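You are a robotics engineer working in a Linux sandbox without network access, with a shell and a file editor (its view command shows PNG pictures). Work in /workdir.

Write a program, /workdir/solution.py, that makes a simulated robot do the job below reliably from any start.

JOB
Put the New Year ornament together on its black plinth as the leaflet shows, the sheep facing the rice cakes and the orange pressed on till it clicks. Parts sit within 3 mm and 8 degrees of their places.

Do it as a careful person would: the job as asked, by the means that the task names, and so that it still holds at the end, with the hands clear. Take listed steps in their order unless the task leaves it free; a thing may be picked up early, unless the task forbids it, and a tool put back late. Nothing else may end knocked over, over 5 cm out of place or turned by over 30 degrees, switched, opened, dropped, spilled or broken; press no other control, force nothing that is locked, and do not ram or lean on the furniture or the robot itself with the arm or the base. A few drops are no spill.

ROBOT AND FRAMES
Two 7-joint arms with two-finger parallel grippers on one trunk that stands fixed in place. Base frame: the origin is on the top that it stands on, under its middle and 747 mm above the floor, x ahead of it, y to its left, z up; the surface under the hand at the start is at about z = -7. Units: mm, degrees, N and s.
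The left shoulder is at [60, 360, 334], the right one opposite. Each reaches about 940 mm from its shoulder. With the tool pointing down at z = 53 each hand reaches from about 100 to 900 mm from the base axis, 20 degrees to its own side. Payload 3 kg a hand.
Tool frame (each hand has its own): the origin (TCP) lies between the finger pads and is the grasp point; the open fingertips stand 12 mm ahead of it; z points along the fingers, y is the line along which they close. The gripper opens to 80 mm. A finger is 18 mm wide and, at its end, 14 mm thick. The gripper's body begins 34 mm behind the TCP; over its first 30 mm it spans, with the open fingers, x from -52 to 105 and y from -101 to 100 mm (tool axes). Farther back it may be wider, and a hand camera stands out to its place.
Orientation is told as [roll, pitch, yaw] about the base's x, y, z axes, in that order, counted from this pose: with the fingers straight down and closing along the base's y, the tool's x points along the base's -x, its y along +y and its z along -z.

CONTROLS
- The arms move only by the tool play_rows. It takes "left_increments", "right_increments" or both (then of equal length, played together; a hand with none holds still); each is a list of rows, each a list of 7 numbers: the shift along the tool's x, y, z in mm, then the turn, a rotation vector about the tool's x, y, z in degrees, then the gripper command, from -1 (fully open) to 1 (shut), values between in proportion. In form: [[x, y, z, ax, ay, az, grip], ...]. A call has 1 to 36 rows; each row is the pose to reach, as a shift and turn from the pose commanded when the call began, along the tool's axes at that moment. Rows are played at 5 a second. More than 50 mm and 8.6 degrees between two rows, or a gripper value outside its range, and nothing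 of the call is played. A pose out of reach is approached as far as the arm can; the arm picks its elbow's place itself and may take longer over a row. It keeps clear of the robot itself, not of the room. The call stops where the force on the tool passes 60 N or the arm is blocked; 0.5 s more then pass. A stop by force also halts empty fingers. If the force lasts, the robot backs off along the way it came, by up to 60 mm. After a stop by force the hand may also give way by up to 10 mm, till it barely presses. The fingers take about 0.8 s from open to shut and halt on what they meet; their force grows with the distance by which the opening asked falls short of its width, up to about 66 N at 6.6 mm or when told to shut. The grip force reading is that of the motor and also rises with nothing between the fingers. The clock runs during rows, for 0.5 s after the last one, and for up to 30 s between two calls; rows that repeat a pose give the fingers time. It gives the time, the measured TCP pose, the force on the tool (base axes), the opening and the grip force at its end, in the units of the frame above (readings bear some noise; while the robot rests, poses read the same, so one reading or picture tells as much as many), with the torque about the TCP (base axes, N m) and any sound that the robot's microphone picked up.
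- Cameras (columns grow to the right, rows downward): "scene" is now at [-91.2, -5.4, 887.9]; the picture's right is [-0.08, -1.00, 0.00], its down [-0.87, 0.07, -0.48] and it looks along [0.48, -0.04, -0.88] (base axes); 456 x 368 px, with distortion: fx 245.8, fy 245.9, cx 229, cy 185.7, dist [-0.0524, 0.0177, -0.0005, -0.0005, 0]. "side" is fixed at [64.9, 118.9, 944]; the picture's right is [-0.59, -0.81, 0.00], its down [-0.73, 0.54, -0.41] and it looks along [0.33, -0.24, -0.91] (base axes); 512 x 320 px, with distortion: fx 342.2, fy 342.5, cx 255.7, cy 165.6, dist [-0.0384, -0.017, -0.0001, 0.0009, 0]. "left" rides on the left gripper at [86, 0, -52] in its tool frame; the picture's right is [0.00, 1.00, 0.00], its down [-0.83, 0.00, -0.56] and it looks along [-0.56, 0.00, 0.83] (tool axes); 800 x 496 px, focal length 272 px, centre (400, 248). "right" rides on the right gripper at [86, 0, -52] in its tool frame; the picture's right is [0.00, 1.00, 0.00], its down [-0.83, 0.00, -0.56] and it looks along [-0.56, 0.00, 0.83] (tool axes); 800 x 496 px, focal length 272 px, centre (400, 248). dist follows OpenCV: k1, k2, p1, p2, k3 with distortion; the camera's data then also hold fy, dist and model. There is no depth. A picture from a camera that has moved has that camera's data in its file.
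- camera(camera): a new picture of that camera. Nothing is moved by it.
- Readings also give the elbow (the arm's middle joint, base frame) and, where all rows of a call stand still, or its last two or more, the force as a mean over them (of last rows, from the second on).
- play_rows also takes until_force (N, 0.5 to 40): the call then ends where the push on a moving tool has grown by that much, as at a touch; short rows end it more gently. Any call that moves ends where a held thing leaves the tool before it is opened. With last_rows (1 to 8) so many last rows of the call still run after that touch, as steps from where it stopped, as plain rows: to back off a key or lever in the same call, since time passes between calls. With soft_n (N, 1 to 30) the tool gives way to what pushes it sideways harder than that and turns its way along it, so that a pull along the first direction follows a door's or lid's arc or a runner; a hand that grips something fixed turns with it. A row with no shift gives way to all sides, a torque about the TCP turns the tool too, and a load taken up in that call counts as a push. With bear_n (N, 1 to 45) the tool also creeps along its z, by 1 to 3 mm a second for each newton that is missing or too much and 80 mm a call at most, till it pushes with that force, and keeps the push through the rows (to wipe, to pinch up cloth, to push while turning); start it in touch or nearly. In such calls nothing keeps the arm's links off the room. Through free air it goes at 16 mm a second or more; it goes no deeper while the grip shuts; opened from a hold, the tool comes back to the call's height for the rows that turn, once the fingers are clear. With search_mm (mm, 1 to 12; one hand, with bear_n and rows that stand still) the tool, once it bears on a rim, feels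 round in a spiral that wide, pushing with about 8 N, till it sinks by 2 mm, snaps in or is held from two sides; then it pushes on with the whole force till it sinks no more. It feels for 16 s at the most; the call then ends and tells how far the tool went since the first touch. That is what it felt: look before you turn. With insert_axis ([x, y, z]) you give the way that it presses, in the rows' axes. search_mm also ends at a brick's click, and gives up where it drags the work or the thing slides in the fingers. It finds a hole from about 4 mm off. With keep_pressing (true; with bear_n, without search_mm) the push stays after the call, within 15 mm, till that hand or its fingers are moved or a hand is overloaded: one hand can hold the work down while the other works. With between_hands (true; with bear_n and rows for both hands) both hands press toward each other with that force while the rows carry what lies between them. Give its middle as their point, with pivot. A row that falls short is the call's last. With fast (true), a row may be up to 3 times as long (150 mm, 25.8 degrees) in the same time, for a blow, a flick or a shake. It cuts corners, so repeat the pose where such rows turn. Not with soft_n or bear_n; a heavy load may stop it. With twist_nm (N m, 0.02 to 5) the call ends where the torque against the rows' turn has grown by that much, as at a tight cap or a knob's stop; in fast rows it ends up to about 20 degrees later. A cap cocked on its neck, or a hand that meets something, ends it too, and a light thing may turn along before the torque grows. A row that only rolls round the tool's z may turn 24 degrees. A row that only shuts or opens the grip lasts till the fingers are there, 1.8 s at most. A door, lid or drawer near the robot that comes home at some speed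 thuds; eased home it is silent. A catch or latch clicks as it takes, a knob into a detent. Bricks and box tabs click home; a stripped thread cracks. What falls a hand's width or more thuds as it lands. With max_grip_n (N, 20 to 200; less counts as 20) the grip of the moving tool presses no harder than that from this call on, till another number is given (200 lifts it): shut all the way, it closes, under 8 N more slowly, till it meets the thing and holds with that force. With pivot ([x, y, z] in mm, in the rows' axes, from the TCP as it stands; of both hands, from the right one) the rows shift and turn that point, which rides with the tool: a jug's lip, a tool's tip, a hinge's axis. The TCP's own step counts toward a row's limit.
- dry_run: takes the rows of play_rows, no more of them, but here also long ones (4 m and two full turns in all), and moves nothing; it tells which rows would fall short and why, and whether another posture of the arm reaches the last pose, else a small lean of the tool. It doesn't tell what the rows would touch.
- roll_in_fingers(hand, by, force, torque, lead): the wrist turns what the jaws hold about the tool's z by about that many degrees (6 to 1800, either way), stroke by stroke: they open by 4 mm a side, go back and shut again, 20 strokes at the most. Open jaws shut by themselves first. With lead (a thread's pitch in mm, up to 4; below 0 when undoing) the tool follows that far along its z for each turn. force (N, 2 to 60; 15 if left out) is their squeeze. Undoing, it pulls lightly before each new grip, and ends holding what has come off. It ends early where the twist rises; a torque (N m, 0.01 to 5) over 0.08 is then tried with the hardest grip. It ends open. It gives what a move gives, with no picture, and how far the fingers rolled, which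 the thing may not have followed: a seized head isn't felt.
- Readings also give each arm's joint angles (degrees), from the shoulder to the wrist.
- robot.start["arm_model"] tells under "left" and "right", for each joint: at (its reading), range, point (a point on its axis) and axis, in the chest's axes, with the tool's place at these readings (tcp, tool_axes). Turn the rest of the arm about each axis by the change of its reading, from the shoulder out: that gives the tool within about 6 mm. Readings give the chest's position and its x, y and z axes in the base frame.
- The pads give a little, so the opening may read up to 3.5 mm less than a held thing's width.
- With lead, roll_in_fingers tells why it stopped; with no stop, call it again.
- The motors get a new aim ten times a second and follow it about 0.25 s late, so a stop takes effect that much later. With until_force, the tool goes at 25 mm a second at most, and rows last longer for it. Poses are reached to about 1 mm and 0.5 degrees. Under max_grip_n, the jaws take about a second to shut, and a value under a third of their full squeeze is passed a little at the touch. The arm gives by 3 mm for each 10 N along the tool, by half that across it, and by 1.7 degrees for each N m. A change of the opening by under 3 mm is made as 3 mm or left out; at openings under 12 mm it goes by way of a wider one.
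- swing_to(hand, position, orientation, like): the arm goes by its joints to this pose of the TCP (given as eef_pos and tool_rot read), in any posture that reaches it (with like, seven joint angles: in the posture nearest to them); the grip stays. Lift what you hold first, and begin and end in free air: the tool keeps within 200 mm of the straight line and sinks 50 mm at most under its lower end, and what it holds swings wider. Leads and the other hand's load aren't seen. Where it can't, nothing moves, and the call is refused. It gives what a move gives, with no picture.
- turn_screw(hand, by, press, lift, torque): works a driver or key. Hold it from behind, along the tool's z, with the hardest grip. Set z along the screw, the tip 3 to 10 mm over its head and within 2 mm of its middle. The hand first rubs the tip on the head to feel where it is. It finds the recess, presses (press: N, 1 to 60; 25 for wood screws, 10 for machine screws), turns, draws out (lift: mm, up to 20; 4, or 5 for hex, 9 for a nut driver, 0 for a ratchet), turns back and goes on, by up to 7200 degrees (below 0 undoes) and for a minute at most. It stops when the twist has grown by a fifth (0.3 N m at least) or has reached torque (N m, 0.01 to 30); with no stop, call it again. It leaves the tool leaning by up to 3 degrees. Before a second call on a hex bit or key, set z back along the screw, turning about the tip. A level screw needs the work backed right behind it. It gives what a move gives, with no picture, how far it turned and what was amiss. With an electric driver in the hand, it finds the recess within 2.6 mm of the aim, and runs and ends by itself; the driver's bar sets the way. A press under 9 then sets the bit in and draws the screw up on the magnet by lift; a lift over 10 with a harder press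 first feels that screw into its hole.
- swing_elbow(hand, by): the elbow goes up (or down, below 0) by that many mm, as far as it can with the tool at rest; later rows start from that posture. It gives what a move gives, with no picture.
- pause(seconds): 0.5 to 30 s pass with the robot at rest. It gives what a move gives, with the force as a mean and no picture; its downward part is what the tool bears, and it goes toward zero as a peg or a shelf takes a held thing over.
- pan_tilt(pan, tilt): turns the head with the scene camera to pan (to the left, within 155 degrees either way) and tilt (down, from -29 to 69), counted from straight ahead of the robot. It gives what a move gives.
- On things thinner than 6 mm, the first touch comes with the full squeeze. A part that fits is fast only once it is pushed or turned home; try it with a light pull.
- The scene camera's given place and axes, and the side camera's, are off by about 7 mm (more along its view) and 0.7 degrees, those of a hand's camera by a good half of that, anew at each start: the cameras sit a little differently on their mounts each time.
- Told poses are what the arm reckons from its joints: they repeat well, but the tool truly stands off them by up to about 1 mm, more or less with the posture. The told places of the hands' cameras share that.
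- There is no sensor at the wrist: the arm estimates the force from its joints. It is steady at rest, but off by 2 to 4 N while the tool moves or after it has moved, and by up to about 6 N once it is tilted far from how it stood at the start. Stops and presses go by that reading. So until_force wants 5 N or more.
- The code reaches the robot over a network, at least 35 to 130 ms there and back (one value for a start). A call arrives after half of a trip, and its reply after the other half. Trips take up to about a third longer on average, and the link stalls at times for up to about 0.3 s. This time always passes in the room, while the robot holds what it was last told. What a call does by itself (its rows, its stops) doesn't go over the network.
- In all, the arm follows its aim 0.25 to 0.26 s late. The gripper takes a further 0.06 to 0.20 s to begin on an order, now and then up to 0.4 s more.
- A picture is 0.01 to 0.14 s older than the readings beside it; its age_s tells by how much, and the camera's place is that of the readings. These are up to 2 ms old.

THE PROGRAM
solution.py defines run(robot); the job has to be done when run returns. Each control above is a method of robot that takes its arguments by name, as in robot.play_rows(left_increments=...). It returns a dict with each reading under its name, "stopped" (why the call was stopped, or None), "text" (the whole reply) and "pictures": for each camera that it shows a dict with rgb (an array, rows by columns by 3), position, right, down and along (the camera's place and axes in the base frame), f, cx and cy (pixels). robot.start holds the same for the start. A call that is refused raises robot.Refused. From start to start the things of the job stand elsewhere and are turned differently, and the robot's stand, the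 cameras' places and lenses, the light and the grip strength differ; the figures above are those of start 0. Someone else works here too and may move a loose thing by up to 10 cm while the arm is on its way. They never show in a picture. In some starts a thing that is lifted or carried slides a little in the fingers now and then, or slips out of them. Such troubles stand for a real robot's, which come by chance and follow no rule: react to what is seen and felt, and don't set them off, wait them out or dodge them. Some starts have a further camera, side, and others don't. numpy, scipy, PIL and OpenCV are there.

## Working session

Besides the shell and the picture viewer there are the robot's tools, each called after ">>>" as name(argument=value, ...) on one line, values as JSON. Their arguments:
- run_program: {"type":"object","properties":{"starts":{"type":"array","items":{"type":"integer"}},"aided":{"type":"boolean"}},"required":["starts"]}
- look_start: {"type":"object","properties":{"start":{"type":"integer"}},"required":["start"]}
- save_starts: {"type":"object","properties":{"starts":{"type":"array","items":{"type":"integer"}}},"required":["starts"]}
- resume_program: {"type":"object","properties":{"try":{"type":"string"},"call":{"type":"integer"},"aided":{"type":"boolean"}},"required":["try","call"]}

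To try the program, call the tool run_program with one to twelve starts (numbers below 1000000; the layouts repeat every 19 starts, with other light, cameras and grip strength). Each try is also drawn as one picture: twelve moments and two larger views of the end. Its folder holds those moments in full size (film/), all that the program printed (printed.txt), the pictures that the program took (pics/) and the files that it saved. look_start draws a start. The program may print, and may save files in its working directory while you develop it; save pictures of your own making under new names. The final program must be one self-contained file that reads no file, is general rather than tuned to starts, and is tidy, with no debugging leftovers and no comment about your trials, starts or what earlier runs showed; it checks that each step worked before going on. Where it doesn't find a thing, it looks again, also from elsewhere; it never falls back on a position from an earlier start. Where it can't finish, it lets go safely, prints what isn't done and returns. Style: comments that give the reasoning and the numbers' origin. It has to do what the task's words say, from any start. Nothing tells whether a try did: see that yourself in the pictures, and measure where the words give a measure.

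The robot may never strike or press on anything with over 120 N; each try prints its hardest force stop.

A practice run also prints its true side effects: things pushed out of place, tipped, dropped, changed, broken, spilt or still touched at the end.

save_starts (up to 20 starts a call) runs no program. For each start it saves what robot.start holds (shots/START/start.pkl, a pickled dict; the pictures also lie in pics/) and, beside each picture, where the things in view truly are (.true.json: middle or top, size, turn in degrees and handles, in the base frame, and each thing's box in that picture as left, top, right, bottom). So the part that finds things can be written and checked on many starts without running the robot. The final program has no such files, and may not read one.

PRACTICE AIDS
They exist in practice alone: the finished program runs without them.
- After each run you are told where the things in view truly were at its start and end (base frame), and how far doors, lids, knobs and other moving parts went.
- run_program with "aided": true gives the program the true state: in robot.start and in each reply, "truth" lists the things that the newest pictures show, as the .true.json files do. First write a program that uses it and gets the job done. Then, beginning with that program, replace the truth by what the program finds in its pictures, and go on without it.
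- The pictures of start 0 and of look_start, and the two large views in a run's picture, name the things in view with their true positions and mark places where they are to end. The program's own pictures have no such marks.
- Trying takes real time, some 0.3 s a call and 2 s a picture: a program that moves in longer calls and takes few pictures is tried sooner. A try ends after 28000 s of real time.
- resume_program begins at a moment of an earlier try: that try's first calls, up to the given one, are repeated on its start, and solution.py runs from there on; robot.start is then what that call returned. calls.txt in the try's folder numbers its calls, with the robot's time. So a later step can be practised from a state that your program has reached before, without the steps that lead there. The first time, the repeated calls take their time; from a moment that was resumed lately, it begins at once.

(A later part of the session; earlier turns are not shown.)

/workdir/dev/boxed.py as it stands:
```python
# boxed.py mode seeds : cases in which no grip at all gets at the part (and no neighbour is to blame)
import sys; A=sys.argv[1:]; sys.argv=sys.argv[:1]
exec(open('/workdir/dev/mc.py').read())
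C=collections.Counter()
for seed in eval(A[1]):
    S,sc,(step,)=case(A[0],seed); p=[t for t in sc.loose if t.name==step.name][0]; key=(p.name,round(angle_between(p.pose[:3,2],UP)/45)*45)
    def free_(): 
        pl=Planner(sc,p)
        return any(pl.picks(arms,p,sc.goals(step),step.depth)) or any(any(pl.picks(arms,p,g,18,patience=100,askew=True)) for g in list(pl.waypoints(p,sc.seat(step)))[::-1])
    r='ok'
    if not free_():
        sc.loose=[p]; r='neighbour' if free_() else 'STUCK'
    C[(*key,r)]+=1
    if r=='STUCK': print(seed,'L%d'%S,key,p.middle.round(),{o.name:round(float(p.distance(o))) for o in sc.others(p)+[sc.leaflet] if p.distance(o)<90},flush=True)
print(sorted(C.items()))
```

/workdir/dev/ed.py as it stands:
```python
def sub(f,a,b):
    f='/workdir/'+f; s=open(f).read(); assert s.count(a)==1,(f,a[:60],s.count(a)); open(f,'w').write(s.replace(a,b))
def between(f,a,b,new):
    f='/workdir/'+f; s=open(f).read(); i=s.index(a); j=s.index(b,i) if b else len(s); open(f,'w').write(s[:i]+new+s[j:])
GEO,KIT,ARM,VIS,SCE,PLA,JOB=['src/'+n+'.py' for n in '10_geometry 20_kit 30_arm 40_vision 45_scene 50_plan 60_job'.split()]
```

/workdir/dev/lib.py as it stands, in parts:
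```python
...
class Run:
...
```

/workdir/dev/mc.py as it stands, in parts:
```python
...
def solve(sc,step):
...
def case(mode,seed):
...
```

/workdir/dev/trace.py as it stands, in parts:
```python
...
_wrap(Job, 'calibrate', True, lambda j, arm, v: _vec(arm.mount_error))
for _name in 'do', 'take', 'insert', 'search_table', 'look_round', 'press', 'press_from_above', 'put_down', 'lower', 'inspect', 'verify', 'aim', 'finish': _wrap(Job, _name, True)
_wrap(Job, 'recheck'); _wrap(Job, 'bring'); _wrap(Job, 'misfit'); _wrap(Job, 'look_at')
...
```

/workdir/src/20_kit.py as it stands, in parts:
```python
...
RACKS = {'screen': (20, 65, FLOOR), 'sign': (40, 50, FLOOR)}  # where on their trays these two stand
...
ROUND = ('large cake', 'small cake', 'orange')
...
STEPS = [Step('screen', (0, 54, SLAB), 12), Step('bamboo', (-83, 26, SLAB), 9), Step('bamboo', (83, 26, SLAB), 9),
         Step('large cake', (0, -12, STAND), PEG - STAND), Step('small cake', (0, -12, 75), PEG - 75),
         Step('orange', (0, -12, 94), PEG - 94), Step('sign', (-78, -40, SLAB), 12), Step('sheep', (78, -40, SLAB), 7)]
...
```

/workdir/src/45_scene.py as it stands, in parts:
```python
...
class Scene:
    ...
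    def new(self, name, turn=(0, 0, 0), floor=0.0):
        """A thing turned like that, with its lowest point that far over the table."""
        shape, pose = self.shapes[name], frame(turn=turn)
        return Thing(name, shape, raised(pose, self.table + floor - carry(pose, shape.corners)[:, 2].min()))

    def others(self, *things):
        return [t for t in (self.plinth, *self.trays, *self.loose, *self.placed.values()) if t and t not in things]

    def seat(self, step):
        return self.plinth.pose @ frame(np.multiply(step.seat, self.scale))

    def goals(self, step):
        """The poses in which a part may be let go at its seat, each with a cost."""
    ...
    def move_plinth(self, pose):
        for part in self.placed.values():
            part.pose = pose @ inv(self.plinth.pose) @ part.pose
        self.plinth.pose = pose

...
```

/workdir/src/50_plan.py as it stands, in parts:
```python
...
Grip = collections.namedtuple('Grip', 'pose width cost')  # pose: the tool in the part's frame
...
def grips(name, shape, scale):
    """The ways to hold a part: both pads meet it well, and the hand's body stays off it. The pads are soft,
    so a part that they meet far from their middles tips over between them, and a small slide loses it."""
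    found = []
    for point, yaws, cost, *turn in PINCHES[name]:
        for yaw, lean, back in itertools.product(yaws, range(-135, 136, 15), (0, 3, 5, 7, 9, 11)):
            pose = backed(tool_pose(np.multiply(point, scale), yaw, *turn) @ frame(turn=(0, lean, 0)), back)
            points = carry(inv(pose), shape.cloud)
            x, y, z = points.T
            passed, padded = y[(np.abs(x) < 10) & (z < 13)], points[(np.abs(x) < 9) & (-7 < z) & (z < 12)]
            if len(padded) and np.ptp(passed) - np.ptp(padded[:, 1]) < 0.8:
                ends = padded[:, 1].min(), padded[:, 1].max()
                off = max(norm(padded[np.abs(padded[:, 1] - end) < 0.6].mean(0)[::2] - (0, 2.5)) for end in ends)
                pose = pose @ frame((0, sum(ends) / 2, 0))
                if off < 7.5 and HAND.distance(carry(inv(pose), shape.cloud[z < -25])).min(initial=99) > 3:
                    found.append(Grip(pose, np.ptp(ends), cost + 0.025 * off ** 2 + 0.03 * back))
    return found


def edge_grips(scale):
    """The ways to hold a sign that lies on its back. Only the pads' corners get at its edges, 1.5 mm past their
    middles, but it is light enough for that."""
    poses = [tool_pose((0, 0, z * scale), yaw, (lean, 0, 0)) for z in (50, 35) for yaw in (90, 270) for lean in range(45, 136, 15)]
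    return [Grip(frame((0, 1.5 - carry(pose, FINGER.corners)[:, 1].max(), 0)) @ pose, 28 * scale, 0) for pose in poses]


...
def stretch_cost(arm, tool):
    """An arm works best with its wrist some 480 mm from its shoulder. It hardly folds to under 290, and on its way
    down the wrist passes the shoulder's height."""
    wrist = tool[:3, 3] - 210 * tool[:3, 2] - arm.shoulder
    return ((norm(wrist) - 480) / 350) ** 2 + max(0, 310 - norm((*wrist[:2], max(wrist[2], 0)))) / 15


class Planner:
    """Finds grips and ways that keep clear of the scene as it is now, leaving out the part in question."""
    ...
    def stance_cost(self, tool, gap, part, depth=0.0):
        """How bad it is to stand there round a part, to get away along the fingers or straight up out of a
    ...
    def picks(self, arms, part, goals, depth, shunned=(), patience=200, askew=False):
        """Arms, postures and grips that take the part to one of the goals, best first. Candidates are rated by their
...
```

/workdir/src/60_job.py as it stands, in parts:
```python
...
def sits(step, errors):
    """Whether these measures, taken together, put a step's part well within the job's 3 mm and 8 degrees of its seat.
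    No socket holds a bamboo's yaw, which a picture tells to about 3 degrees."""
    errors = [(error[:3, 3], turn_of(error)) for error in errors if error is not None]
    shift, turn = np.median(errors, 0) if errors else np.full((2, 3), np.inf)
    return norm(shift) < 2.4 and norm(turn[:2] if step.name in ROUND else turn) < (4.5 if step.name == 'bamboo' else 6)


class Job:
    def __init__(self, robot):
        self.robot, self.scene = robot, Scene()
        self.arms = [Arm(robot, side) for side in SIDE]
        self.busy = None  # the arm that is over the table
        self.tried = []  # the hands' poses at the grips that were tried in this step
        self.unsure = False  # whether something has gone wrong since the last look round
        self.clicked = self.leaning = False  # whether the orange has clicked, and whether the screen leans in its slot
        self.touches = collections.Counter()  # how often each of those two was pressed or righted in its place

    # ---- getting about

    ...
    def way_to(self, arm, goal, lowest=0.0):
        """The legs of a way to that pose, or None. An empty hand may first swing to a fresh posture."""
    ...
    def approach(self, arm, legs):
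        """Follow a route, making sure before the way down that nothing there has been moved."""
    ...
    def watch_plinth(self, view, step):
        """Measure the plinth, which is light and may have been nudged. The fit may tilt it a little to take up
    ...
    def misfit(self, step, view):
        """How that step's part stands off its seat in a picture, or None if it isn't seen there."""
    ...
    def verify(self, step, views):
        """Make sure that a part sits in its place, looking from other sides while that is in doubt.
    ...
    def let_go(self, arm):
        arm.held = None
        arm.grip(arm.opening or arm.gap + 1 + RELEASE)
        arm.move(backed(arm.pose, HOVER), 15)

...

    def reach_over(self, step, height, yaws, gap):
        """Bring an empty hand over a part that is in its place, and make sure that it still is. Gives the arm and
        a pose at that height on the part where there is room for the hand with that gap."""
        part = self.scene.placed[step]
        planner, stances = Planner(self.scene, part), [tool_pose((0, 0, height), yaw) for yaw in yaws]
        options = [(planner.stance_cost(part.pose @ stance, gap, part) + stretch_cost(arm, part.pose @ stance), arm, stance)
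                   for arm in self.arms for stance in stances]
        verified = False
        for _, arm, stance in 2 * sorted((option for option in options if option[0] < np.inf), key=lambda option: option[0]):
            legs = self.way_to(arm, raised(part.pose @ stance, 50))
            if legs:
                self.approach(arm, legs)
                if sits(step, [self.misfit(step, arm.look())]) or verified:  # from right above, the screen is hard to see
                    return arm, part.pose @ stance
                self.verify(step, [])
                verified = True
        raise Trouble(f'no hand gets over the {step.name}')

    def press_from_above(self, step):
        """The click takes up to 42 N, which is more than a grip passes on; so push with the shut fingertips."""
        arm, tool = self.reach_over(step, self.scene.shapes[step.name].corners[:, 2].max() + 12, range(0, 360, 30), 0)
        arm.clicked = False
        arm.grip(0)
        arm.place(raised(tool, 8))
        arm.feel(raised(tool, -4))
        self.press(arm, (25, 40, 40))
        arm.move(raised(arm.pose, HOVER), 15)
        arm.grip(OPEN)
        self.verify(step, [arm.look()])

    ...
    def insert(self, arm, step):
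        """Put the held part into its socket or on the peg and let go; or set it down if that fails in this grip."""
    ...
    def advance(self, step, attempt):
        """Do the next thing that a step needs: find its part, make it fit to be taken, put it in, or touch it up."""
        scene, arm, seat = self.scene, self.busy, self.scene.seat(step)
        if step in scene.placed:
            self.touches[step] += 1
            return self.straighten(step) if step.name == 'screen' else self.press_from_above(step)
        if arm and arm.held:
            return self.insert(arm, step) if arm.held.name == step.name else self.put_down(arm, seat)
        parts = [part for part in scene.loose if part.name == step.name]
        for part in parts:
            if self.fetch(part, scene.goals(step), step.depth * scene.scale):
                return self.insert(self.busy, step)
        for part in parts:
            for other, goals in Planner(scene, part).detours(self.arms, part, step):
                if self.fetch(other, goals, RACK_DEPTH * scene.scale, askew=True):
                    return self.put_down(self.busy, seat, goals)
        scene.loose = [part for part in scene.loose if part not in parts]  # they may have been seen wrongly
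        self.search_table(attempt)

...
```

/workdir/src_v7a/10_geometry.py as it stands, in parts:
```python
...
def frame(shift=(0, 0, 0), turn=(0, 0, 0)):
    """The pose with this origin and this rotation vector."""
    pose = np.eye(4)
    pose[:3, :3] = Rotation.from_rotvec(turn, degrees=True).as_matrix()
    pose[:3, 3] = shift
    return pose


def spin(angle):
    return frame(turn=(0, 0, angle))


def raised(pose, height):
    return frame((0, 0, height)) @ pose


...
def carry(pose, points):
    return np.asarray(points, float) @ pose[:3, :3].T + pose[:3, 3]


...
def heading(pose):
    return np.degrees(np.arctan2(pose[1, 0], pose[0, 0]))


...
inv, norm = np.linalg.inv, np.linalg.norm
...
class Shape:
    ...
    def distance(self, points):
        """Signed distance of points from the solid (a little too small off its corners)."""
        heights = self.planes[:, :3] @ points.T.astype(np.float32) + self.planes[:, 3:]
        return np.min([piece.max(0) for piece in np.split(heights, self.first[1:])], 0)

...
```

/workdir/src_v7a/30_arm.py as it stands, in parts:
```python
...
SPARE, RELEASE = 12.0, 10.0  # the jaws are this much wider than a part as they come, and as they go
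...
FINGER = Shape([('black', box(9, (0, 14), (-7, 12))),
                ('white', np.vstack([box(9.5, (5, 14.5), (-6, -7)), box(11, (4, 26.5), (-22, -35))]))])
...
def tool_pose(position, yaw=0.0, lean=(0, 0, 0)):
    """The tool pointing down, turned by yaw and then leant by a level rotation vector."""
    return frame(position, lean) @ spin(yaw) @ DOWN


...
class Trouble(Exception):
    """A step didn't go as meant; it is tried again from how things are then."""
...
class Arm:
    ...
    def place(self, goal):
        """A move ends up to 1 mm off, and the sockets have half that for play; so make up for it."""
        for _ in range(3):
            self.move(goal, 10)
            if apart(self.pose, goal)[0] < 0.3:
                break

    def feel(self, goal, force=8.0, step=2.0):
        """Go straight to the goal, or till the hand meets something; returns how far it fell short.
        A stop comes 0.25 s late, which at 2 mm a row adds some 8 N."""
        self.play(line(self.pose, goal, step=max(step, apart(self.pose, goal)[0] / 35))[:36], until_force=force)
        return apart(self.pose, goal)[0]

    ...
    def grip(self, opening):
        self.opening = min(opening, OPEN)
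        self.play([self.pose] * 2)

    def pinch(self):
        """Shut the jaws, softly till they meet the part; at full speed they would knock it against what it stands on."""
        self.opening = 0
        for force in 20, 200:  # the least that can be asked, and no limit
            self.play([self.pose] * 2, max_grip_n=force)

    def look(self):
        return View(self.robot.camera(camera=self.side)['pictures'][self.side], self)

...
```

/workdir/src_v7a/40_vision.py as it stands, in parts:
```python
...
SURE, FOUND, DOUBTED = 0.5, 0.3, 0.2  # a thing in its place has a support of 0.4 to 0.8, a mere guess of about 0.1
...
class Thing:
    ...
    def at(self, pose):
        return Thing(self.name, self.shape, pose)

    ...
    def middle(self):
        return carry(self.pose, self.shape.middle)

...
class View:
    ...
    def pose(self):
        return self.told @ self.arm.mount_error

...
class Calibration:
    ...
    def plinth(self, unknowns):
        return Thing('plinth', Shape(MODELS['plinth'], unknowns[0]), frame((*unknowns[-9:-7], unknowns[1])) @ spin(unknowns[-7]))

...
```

View /workdir/runs/035_start1/film.png

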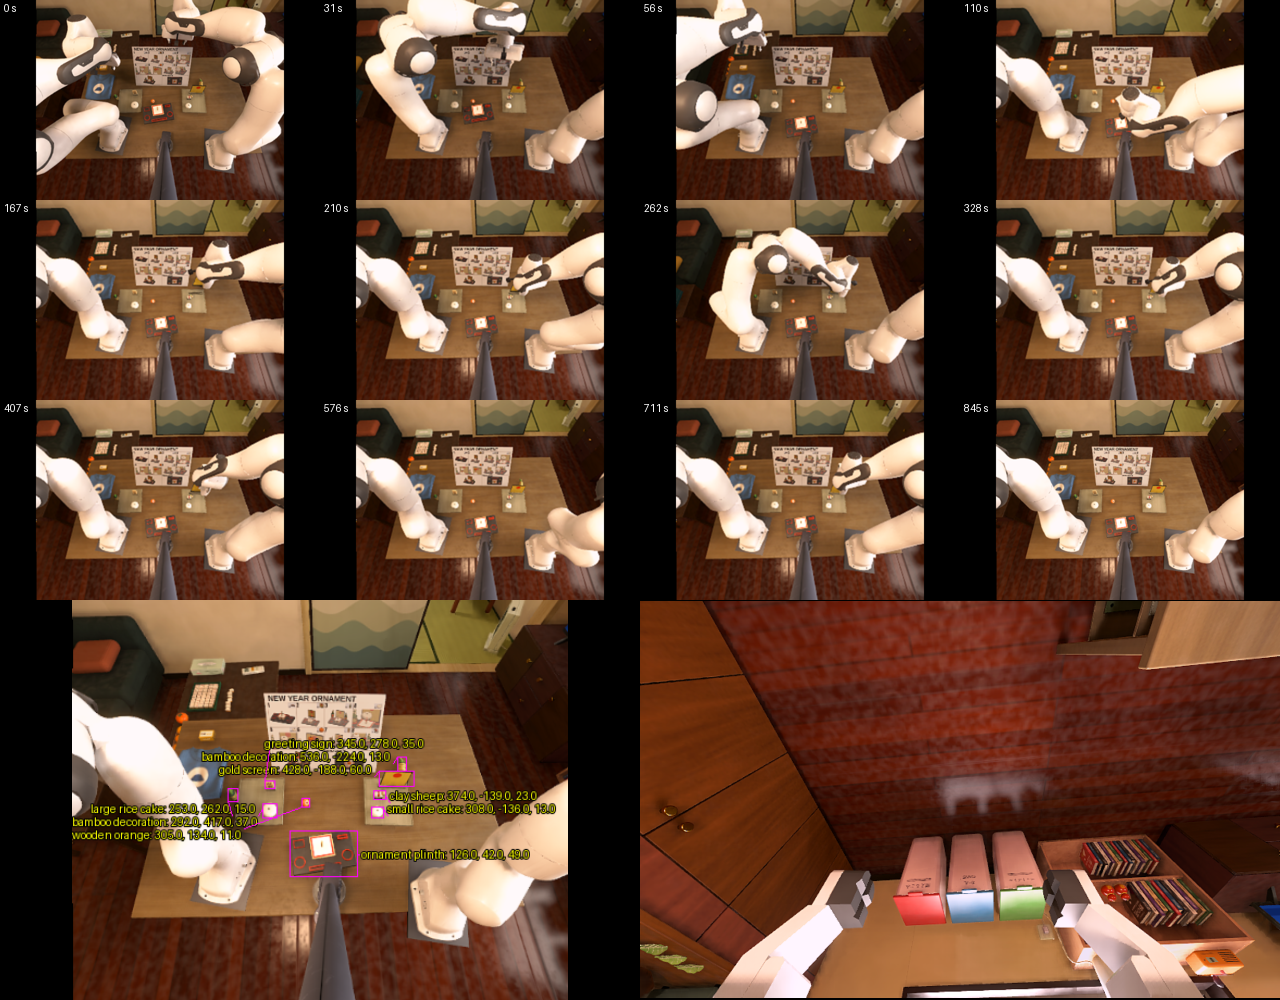

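```bash
cd /workdir && export OMP_NUM_THREADS=1 OPENBLAS_NUM_THREADS=1 && cat > dev/seats.py <<'EOF'
# seats.py mode seeds : which steps have no direct pick (lower case), and whose seat is out of reach altogether (upper case)
import sys; A=sys.argv[1:]; sys.argv=sys.argv[:1]
exec(open('/workdir/dev/mc.py').read())
def seat_ok(sc,p,step):
    pl=Planner(sc,p); return any(any(pl.picks(arms,p.at(g),[(0,g)],step.depth*sc.scale,patience=20)) for _,g in sc.goals(step)[:1 if p.name in ROUND else 4])
def check(sc,steps):
    out=[]; loose=list(sc.loose)
    for step in steps:
        c=[t for t in sc.loose if t.name==step.name]
        ok=[p for p in c if any(Planner(sc,p).picks(arms,p,sc.goals(step),step.depth*sc.scale,patience=40))]
        p=(ok or c)[0]
        if not ok and p.pose[2,2]>.9 or not ok and not seat_ok(sc,p,step): out.append(p.name if seat_ok(sc,p,step) else p.name.upper())
        sc.loose.remove(p); sc.placed[step]=p.at(sc.seat(step))
    sc.loose,sc.placed=loose,{}
    return out
if __name__=='__main__':
  for seed in eval(A[1]):
    S,sc,steps=case(A[0],seed); out=check(sc,steps); log=f'{seed} L{S} {sc.plinth.middle[:2].round()} {heading(sc.plinth.pose):.0f} {out}'
    for _ in range(2):
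        if any(o.isupper() or o in RACKS for o in out):
            c=[sc.plinth.at(frame(carry(spin(a),(45,0,0)))@sc.plinth.pose) for a in range(0,360,15)]
            c=[t for t in c if min(t.distance(o) for o in sc.others(sc.plinth)+[sc.leaflet])>8]
            if not c: log+=' no room'; break
            sc.plinth=min(c,key=lambda t:norm(t.middle[:2]-(330,0))); out=check(sc,steps); log+=f' -> {sc.plinth.middle[:2].round()} {out}'
    print(log,flush=True)
EOF
(timeout 1500 python3 dev/seats.py plinth 'range(0,160,2)' > /tmp/s0.txt 2>&1 &); timeout 1500 python3 dev/seats.py plinth 'range(1,160,2)' > /tmp/s1.txt 2>&1; sleep 20; cat /tmp/s0.txt /tmp/s1.txt | wc -l; grep -h -- "->\|room\|Error" /tmp/s0.txt /tmp/s1.txt
```

```text
Still running in the background as job /tmp/bash_jobs.1000/f44e9e2e8c01 (pid 10783).
```

```bash
cd /workdir && sleep 345; cat /tmp/s0.txt /tmp/s1.txt | wc -l; grep -h -- "->\|room\|Error" /tmp/s0.txt /tmp/s1.txt
```

```text
123
16 L12 [215.  15.] -127 ['SHEEP'] -> [259.   4.] []
70 L13 [ 230. -137.] -145 ['SHEEP'] -> [253. -98.] ['sheep']
96 L16 [211. 120.] 17 ['BAMBOO'] -> [243.  88.] []
116 L3 [215. -95.] -150 ['SHEEP'] -> [247. -63.] []
19 L12 [211. -53.] -127 ['SHEEP'] -> [250. -31.] []
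31 L12 [234. -63.] -127 ['SHEEP'] -> [273. -40.] ['bamboo']
41 L13 [ 246. -127.] -145 ['SHEEP'] -> [269. -88.] ['sheep']
73 L16 [211. 171.] 17 ['screen', 'BAMBOO'] -> [234. 132.] []
85 L14 [200.  -3.] -177 ['SHEEP'] -> [245.  -3.] []
87 L13 [ 252. -129.] -145 ['SHEEP'] -> [274. -90.] ['sheep']
103 L12 [228. -51.] -127 ['SHEEP'] -> [267. -28.] []
109 L12 [211.  -8.] -127 ['SHEEP'] -> [256.  -8.] []
```

```bash
cd /workdir && export OMP_NUM_THREADS=1 OPENBLAS_NUM_THREADS=1 && grep -n "draw_plinth\|plinth_shift\|def hovers" src/*; rm -rf src_v7a; cp -r src src_v7 && cat > /tmp/e.py <<'EOF'
exec(open('/workdir/dev/ed.py').read())
s=open(PLA).read()
s+='''

def plinth_shift(scene, arms, part, step):
    """A shift of the plinth that lets a hand get at a step's seat, nearest to the middle between the arms first. It is
    zero if there is no need or none helps, and under the 5 cm by which things may end out of place."""
    start, around = scene.plinth.pose, [*scene.trays, *scene.loose, scene.leaflet]
    shifts = sorted((carry(spin(a), (44, 0, 0)) for a in range(0, 360, 20)), key=lambda shift: norm(start[:2, 3] + shift[:2] - (330, 0)))
    for shift in [np.zeros(3)] + shifts[:9]:
        scene.move_plinth(frame(shift) @ start)
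        planner = Planner(scene, part)
        picks = (planner.picks(arms, part.at(goal), [(0, goal)], step.depth, patience=20) for _, goal in scene.goals(step)[:4])
        helps = (not shift.any() or min(map(scene.plinth.distance, around)) > 10) and any(map(any, picks))
        scene.move_plinth(start)
        if helps:
            return shift
    return np.zeros(3)
'''
open(PLA,'w').write(s)
sub(PLA,'''    poses = [tool_pose((0, 0, z * scale), yaw, (lean, 0, 0)) for z in (50, 35) for yaw in (90, 270) for lean in range(45, 136, 15)]
    return [Grip(frame((0, 1.5 - carry(pose, FINGER.corners)[:, 1].max(), 0)) @ pose, 28 * scale, 0) for pose in poses]
''','''    found = []
    for height, yaws, width in (50, (90, 270), 28), (35, (90, 270), 28), (31.8, (0, 180), 63.6):
        for yaw, lean in itertools.product(yaws, range(-45, 46, 15)):
            pose = tool_pose((0, 0, height * scale), yaw, (90, 0, 0)) @ frame(turn=(0, lean, 0))
            found.append(Grip(frame((0, 1.5 - carry(pose, FINGER.corners)[:, 1].max(), 0)) @ pose, width * scale, 0))
    return found
''')
a=open(JOB).read(); i=a.index('    def reach_over('); j=a.index('    def press_from_above(')
a=a[:i]+'''    def hovers(self, part, height, yaws, gap):
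        """Bring an empty hand over a part on the plinth, in one way after another. Gives the arm, and a pose at that
        height in the part's frame where there is room for the hand with that gap."""
        planner, stances = Planner(self.scene, part), [tool_pose((0, 0, height), yaw) for yaw in yaws]
        options = [(planner.stance_cost(part.pose @ stance, gap, part) + stretch_cost(arm, part.pose @ stance), arm, stance)
                   for arm in self.arms for stance in stances]
        for _, arm, stance in 2 * sorted((option for option in options if option[0] < np.inf), key=lambda option: option[0]):
            legs = self.way_to(arm, raised(part.pose @ stance, 50))
            if legs:
                self.approach(arm, legs)
                yield arm, stance
        raise Trouble(f'no hand gets over the {part.name}')

    def reach_over(self, step, height, yaws, gap):
        """Bring an empty hand over a part that is in its place, and make sure that it still is; from the front, if it
        is hard to see from above. Gives the arm and its pose on the part."""
        part = self.scene.placed[step]
        for checks, (arm, stance) in enumerate(self.hovers(part, height, yaws, gap)):
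            if sits(step, [self.misfit(step, arm.look())]) or checks:
                return arm, part.pose @ stance
            self.verify(step, [])

    def slide_plinth(self, shift):
        """Draw the plinth over the table by its peg, or by the small cake if that is on the peg."""
        scene, step = self.scene, next(step for step in STEPS if step.name == 'small cake')
        handle, gap = scene.placed.get(step) or scene.new(step.name).at(scene.seat(step)), 44 * scene.scale + SPARE
        arm, stance = next(self.hovers(handle, 16, range(0, 360, 15), gap))
        if self.watch_plinth(arm.look(), step) < FOUND:
            raise Trouble('the plinth is not where it was')
        arm.grip(gap)
        if arm.feel(scene.seat(step) @ stance, step=3) < 3:
            arm.pinch()
            self.slid, start = True, arm.pose
            arm.feel(frame(shift) @ start, 15)
            scene.move_plinth(frame((*(arm.pose - start)[:2, 3], 0)) @ scene.plinth.pose)
        self.let_go(arm)
        self.unsure = self.watch_plinth(arm.look(), step) < SURE

'''+a[j:]
open(JOB,'w').write(a)
sub(JOB,'''        self.touches = collections.Counter()  # how often each of those two was pressed or righted in its place
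''','''        self.touches = collections.Counter()  # how often each of those two was pressed or righted in its place
        self.slid = False  # whether the plinth has been slid into reach, which is done only once
''')
sub(JOB,'''                return self.insert(self.busy, step)
        for part in parts:
''','''                return self.insert(self.busy, step)
        if parts and not self.slid and (shift := plinth_shift(scene, self.arms, parts[0], step)).any():
            return self.slide_plinth(shift)
        for part in parts:
''')
sub(JOB,'"""Do the next thing that a step needs: find its part, make it fit to be taken, put it in, or touch it up."""','"""Do the next thing that a step needs: find its part, get it and its seat within reach, put it in, or touch it up."""')
EOF
python3 /tmp/e.py && sed -i "s/'press_from_above', 'put_down'/'press_from_above', 'slide_plinth', 'straighten', 'put_down'/" dev/trace.py && awk 'length>140' src/* ; cat > /tmp/b.py <<'EOF'
import sys; sys.argv=sys.argv[:1]
exec(open('/workdir/dev/mc.py').read())
R=Run('035_start1'); sc=R.scene(16); p=[t for t in sc.loose if t.name=='screen'][0]; t0=time.time()
sh=plinth_shift(sc,arms,p,STEPS[0]); print(sh,time.time()-t0); sc.move_plinth(frame(sh)@sc.plinth.pose)
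for step in STEPS:
    c=[t for t in sc.loose if t.name==step.name]; ok=[p for p in c if any(Planner(sc,p).picks(arms,p,sc.goals(step),step.depth))]; p=(ok or c)[0]
    print(step.name,bool(ok),'' if ok else plinth_shift(sc,arms,p,step),end='; '); sc.loose.remove(p); sc.placed[step]=p.at(sc.seat(step))
print()
for seed in 16,70,41:
    S,sc,_=case('plinth',seed)
    for step in STEPS[:7]:
        p=[t for t in sc.loose if t.name==step.name][0]; sc.loose.remove(p); sc.placed[step]=p.at(sc.seat(step))
    t0=time.time(); print(seed,plinth_shift(sc,arms,sc.loose[0],STEPS[7]),round(time.time()-t0))
for d in '035_start0','035_start10':
    R=Run(d); sc=R.scene(10**6); p=[t for t in sc.loose if t.name=='sign']
    print(d,[ (q.middle,round(heading(q.pose)),q.pose[2,1]) for q in p], p and solve(sc,STEPS[6]))
EOF
timeout 550 python3 /tmp/b.py
```

```text
[ 33.71 -28.28   0.  ] 1.4683570861816406
screen True ; bamboo True ; bamboo False [0. 0. 0.]; large cake True ; small cake True ; orange False [0. 0. 0.]; sign True ; sheep True ; 
16 [ 41.35 -15.05   0.  ] 9
70 [33.71 28.28  0.  ] 18
41 [22.   38.11  0.  ] 10
035_start0 [(array([403.99,  15.63,  -4.76]), -146, np.float64(-0.999738503459638))] NONE
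035_start10 [] []
```

```bash
cd /workdir && cat /tmp/bash_jobs.1000/f44e9e2e8c01/stdout | tail -30; tail -5 /tmp/bash_jobs.1000/f44e9e2e8c01/stderr; cat dev/build.sh; wc -l src/*
```

```text
123
16 L12 [215.  15.] -127 ['SHEEP'] -> [259.   4.] []
70 L13 [ 230. -137.] -145 ['SHEEP'] -> [253. -98.] ['sheep']
96 L16 [211. 120.] 17 ['BAMBOO'] -> [243.  88.] []
116 L3 [215. -95.] -150 ['SHEEP'] -> [247. -63.] []
19 L12 [211. -53.] -127 ['SHEEP'] -> [250. -31.] []
31 L12 [234. -63.] -127 ['SHEEP'] -> [273. -40.] ['bamboo']
41 L13 [ 246. -127.] -145 ['SHEEP'] -> [269. -88.] ['sheep']
73 L16 [211. 171.] 17 ['screen', 'BAMBOO'] -> [234. 132.] []
85 L14 [200.  -3.] -177 ['SHEEP'] -> [245.  -3.] []
87 L13 [ 252. -129.] -145 ['SHEEP'] -> [274. -90.] ['sheep']
103 L12 [228. -51.] -127 ['SHEEP'] -> [267. -28.] []
109 L12 [211.  -8.] -127 ['SHEEP'] -> [256.  -8.] []
#!/bin/sh
cd /workdir; cat src/*.py $@ > solution.py; python3 -m py_compile solution.py
     8 src/00_head.py
   181 src/10_geometry.py
    97 src/20_kit.py
   286 src/30_arm.py
   339 src/40_vision.py
   195 src/45_scene.py
   269 src/50_plan.py
   587 src/60_job.py
  1962 total
```

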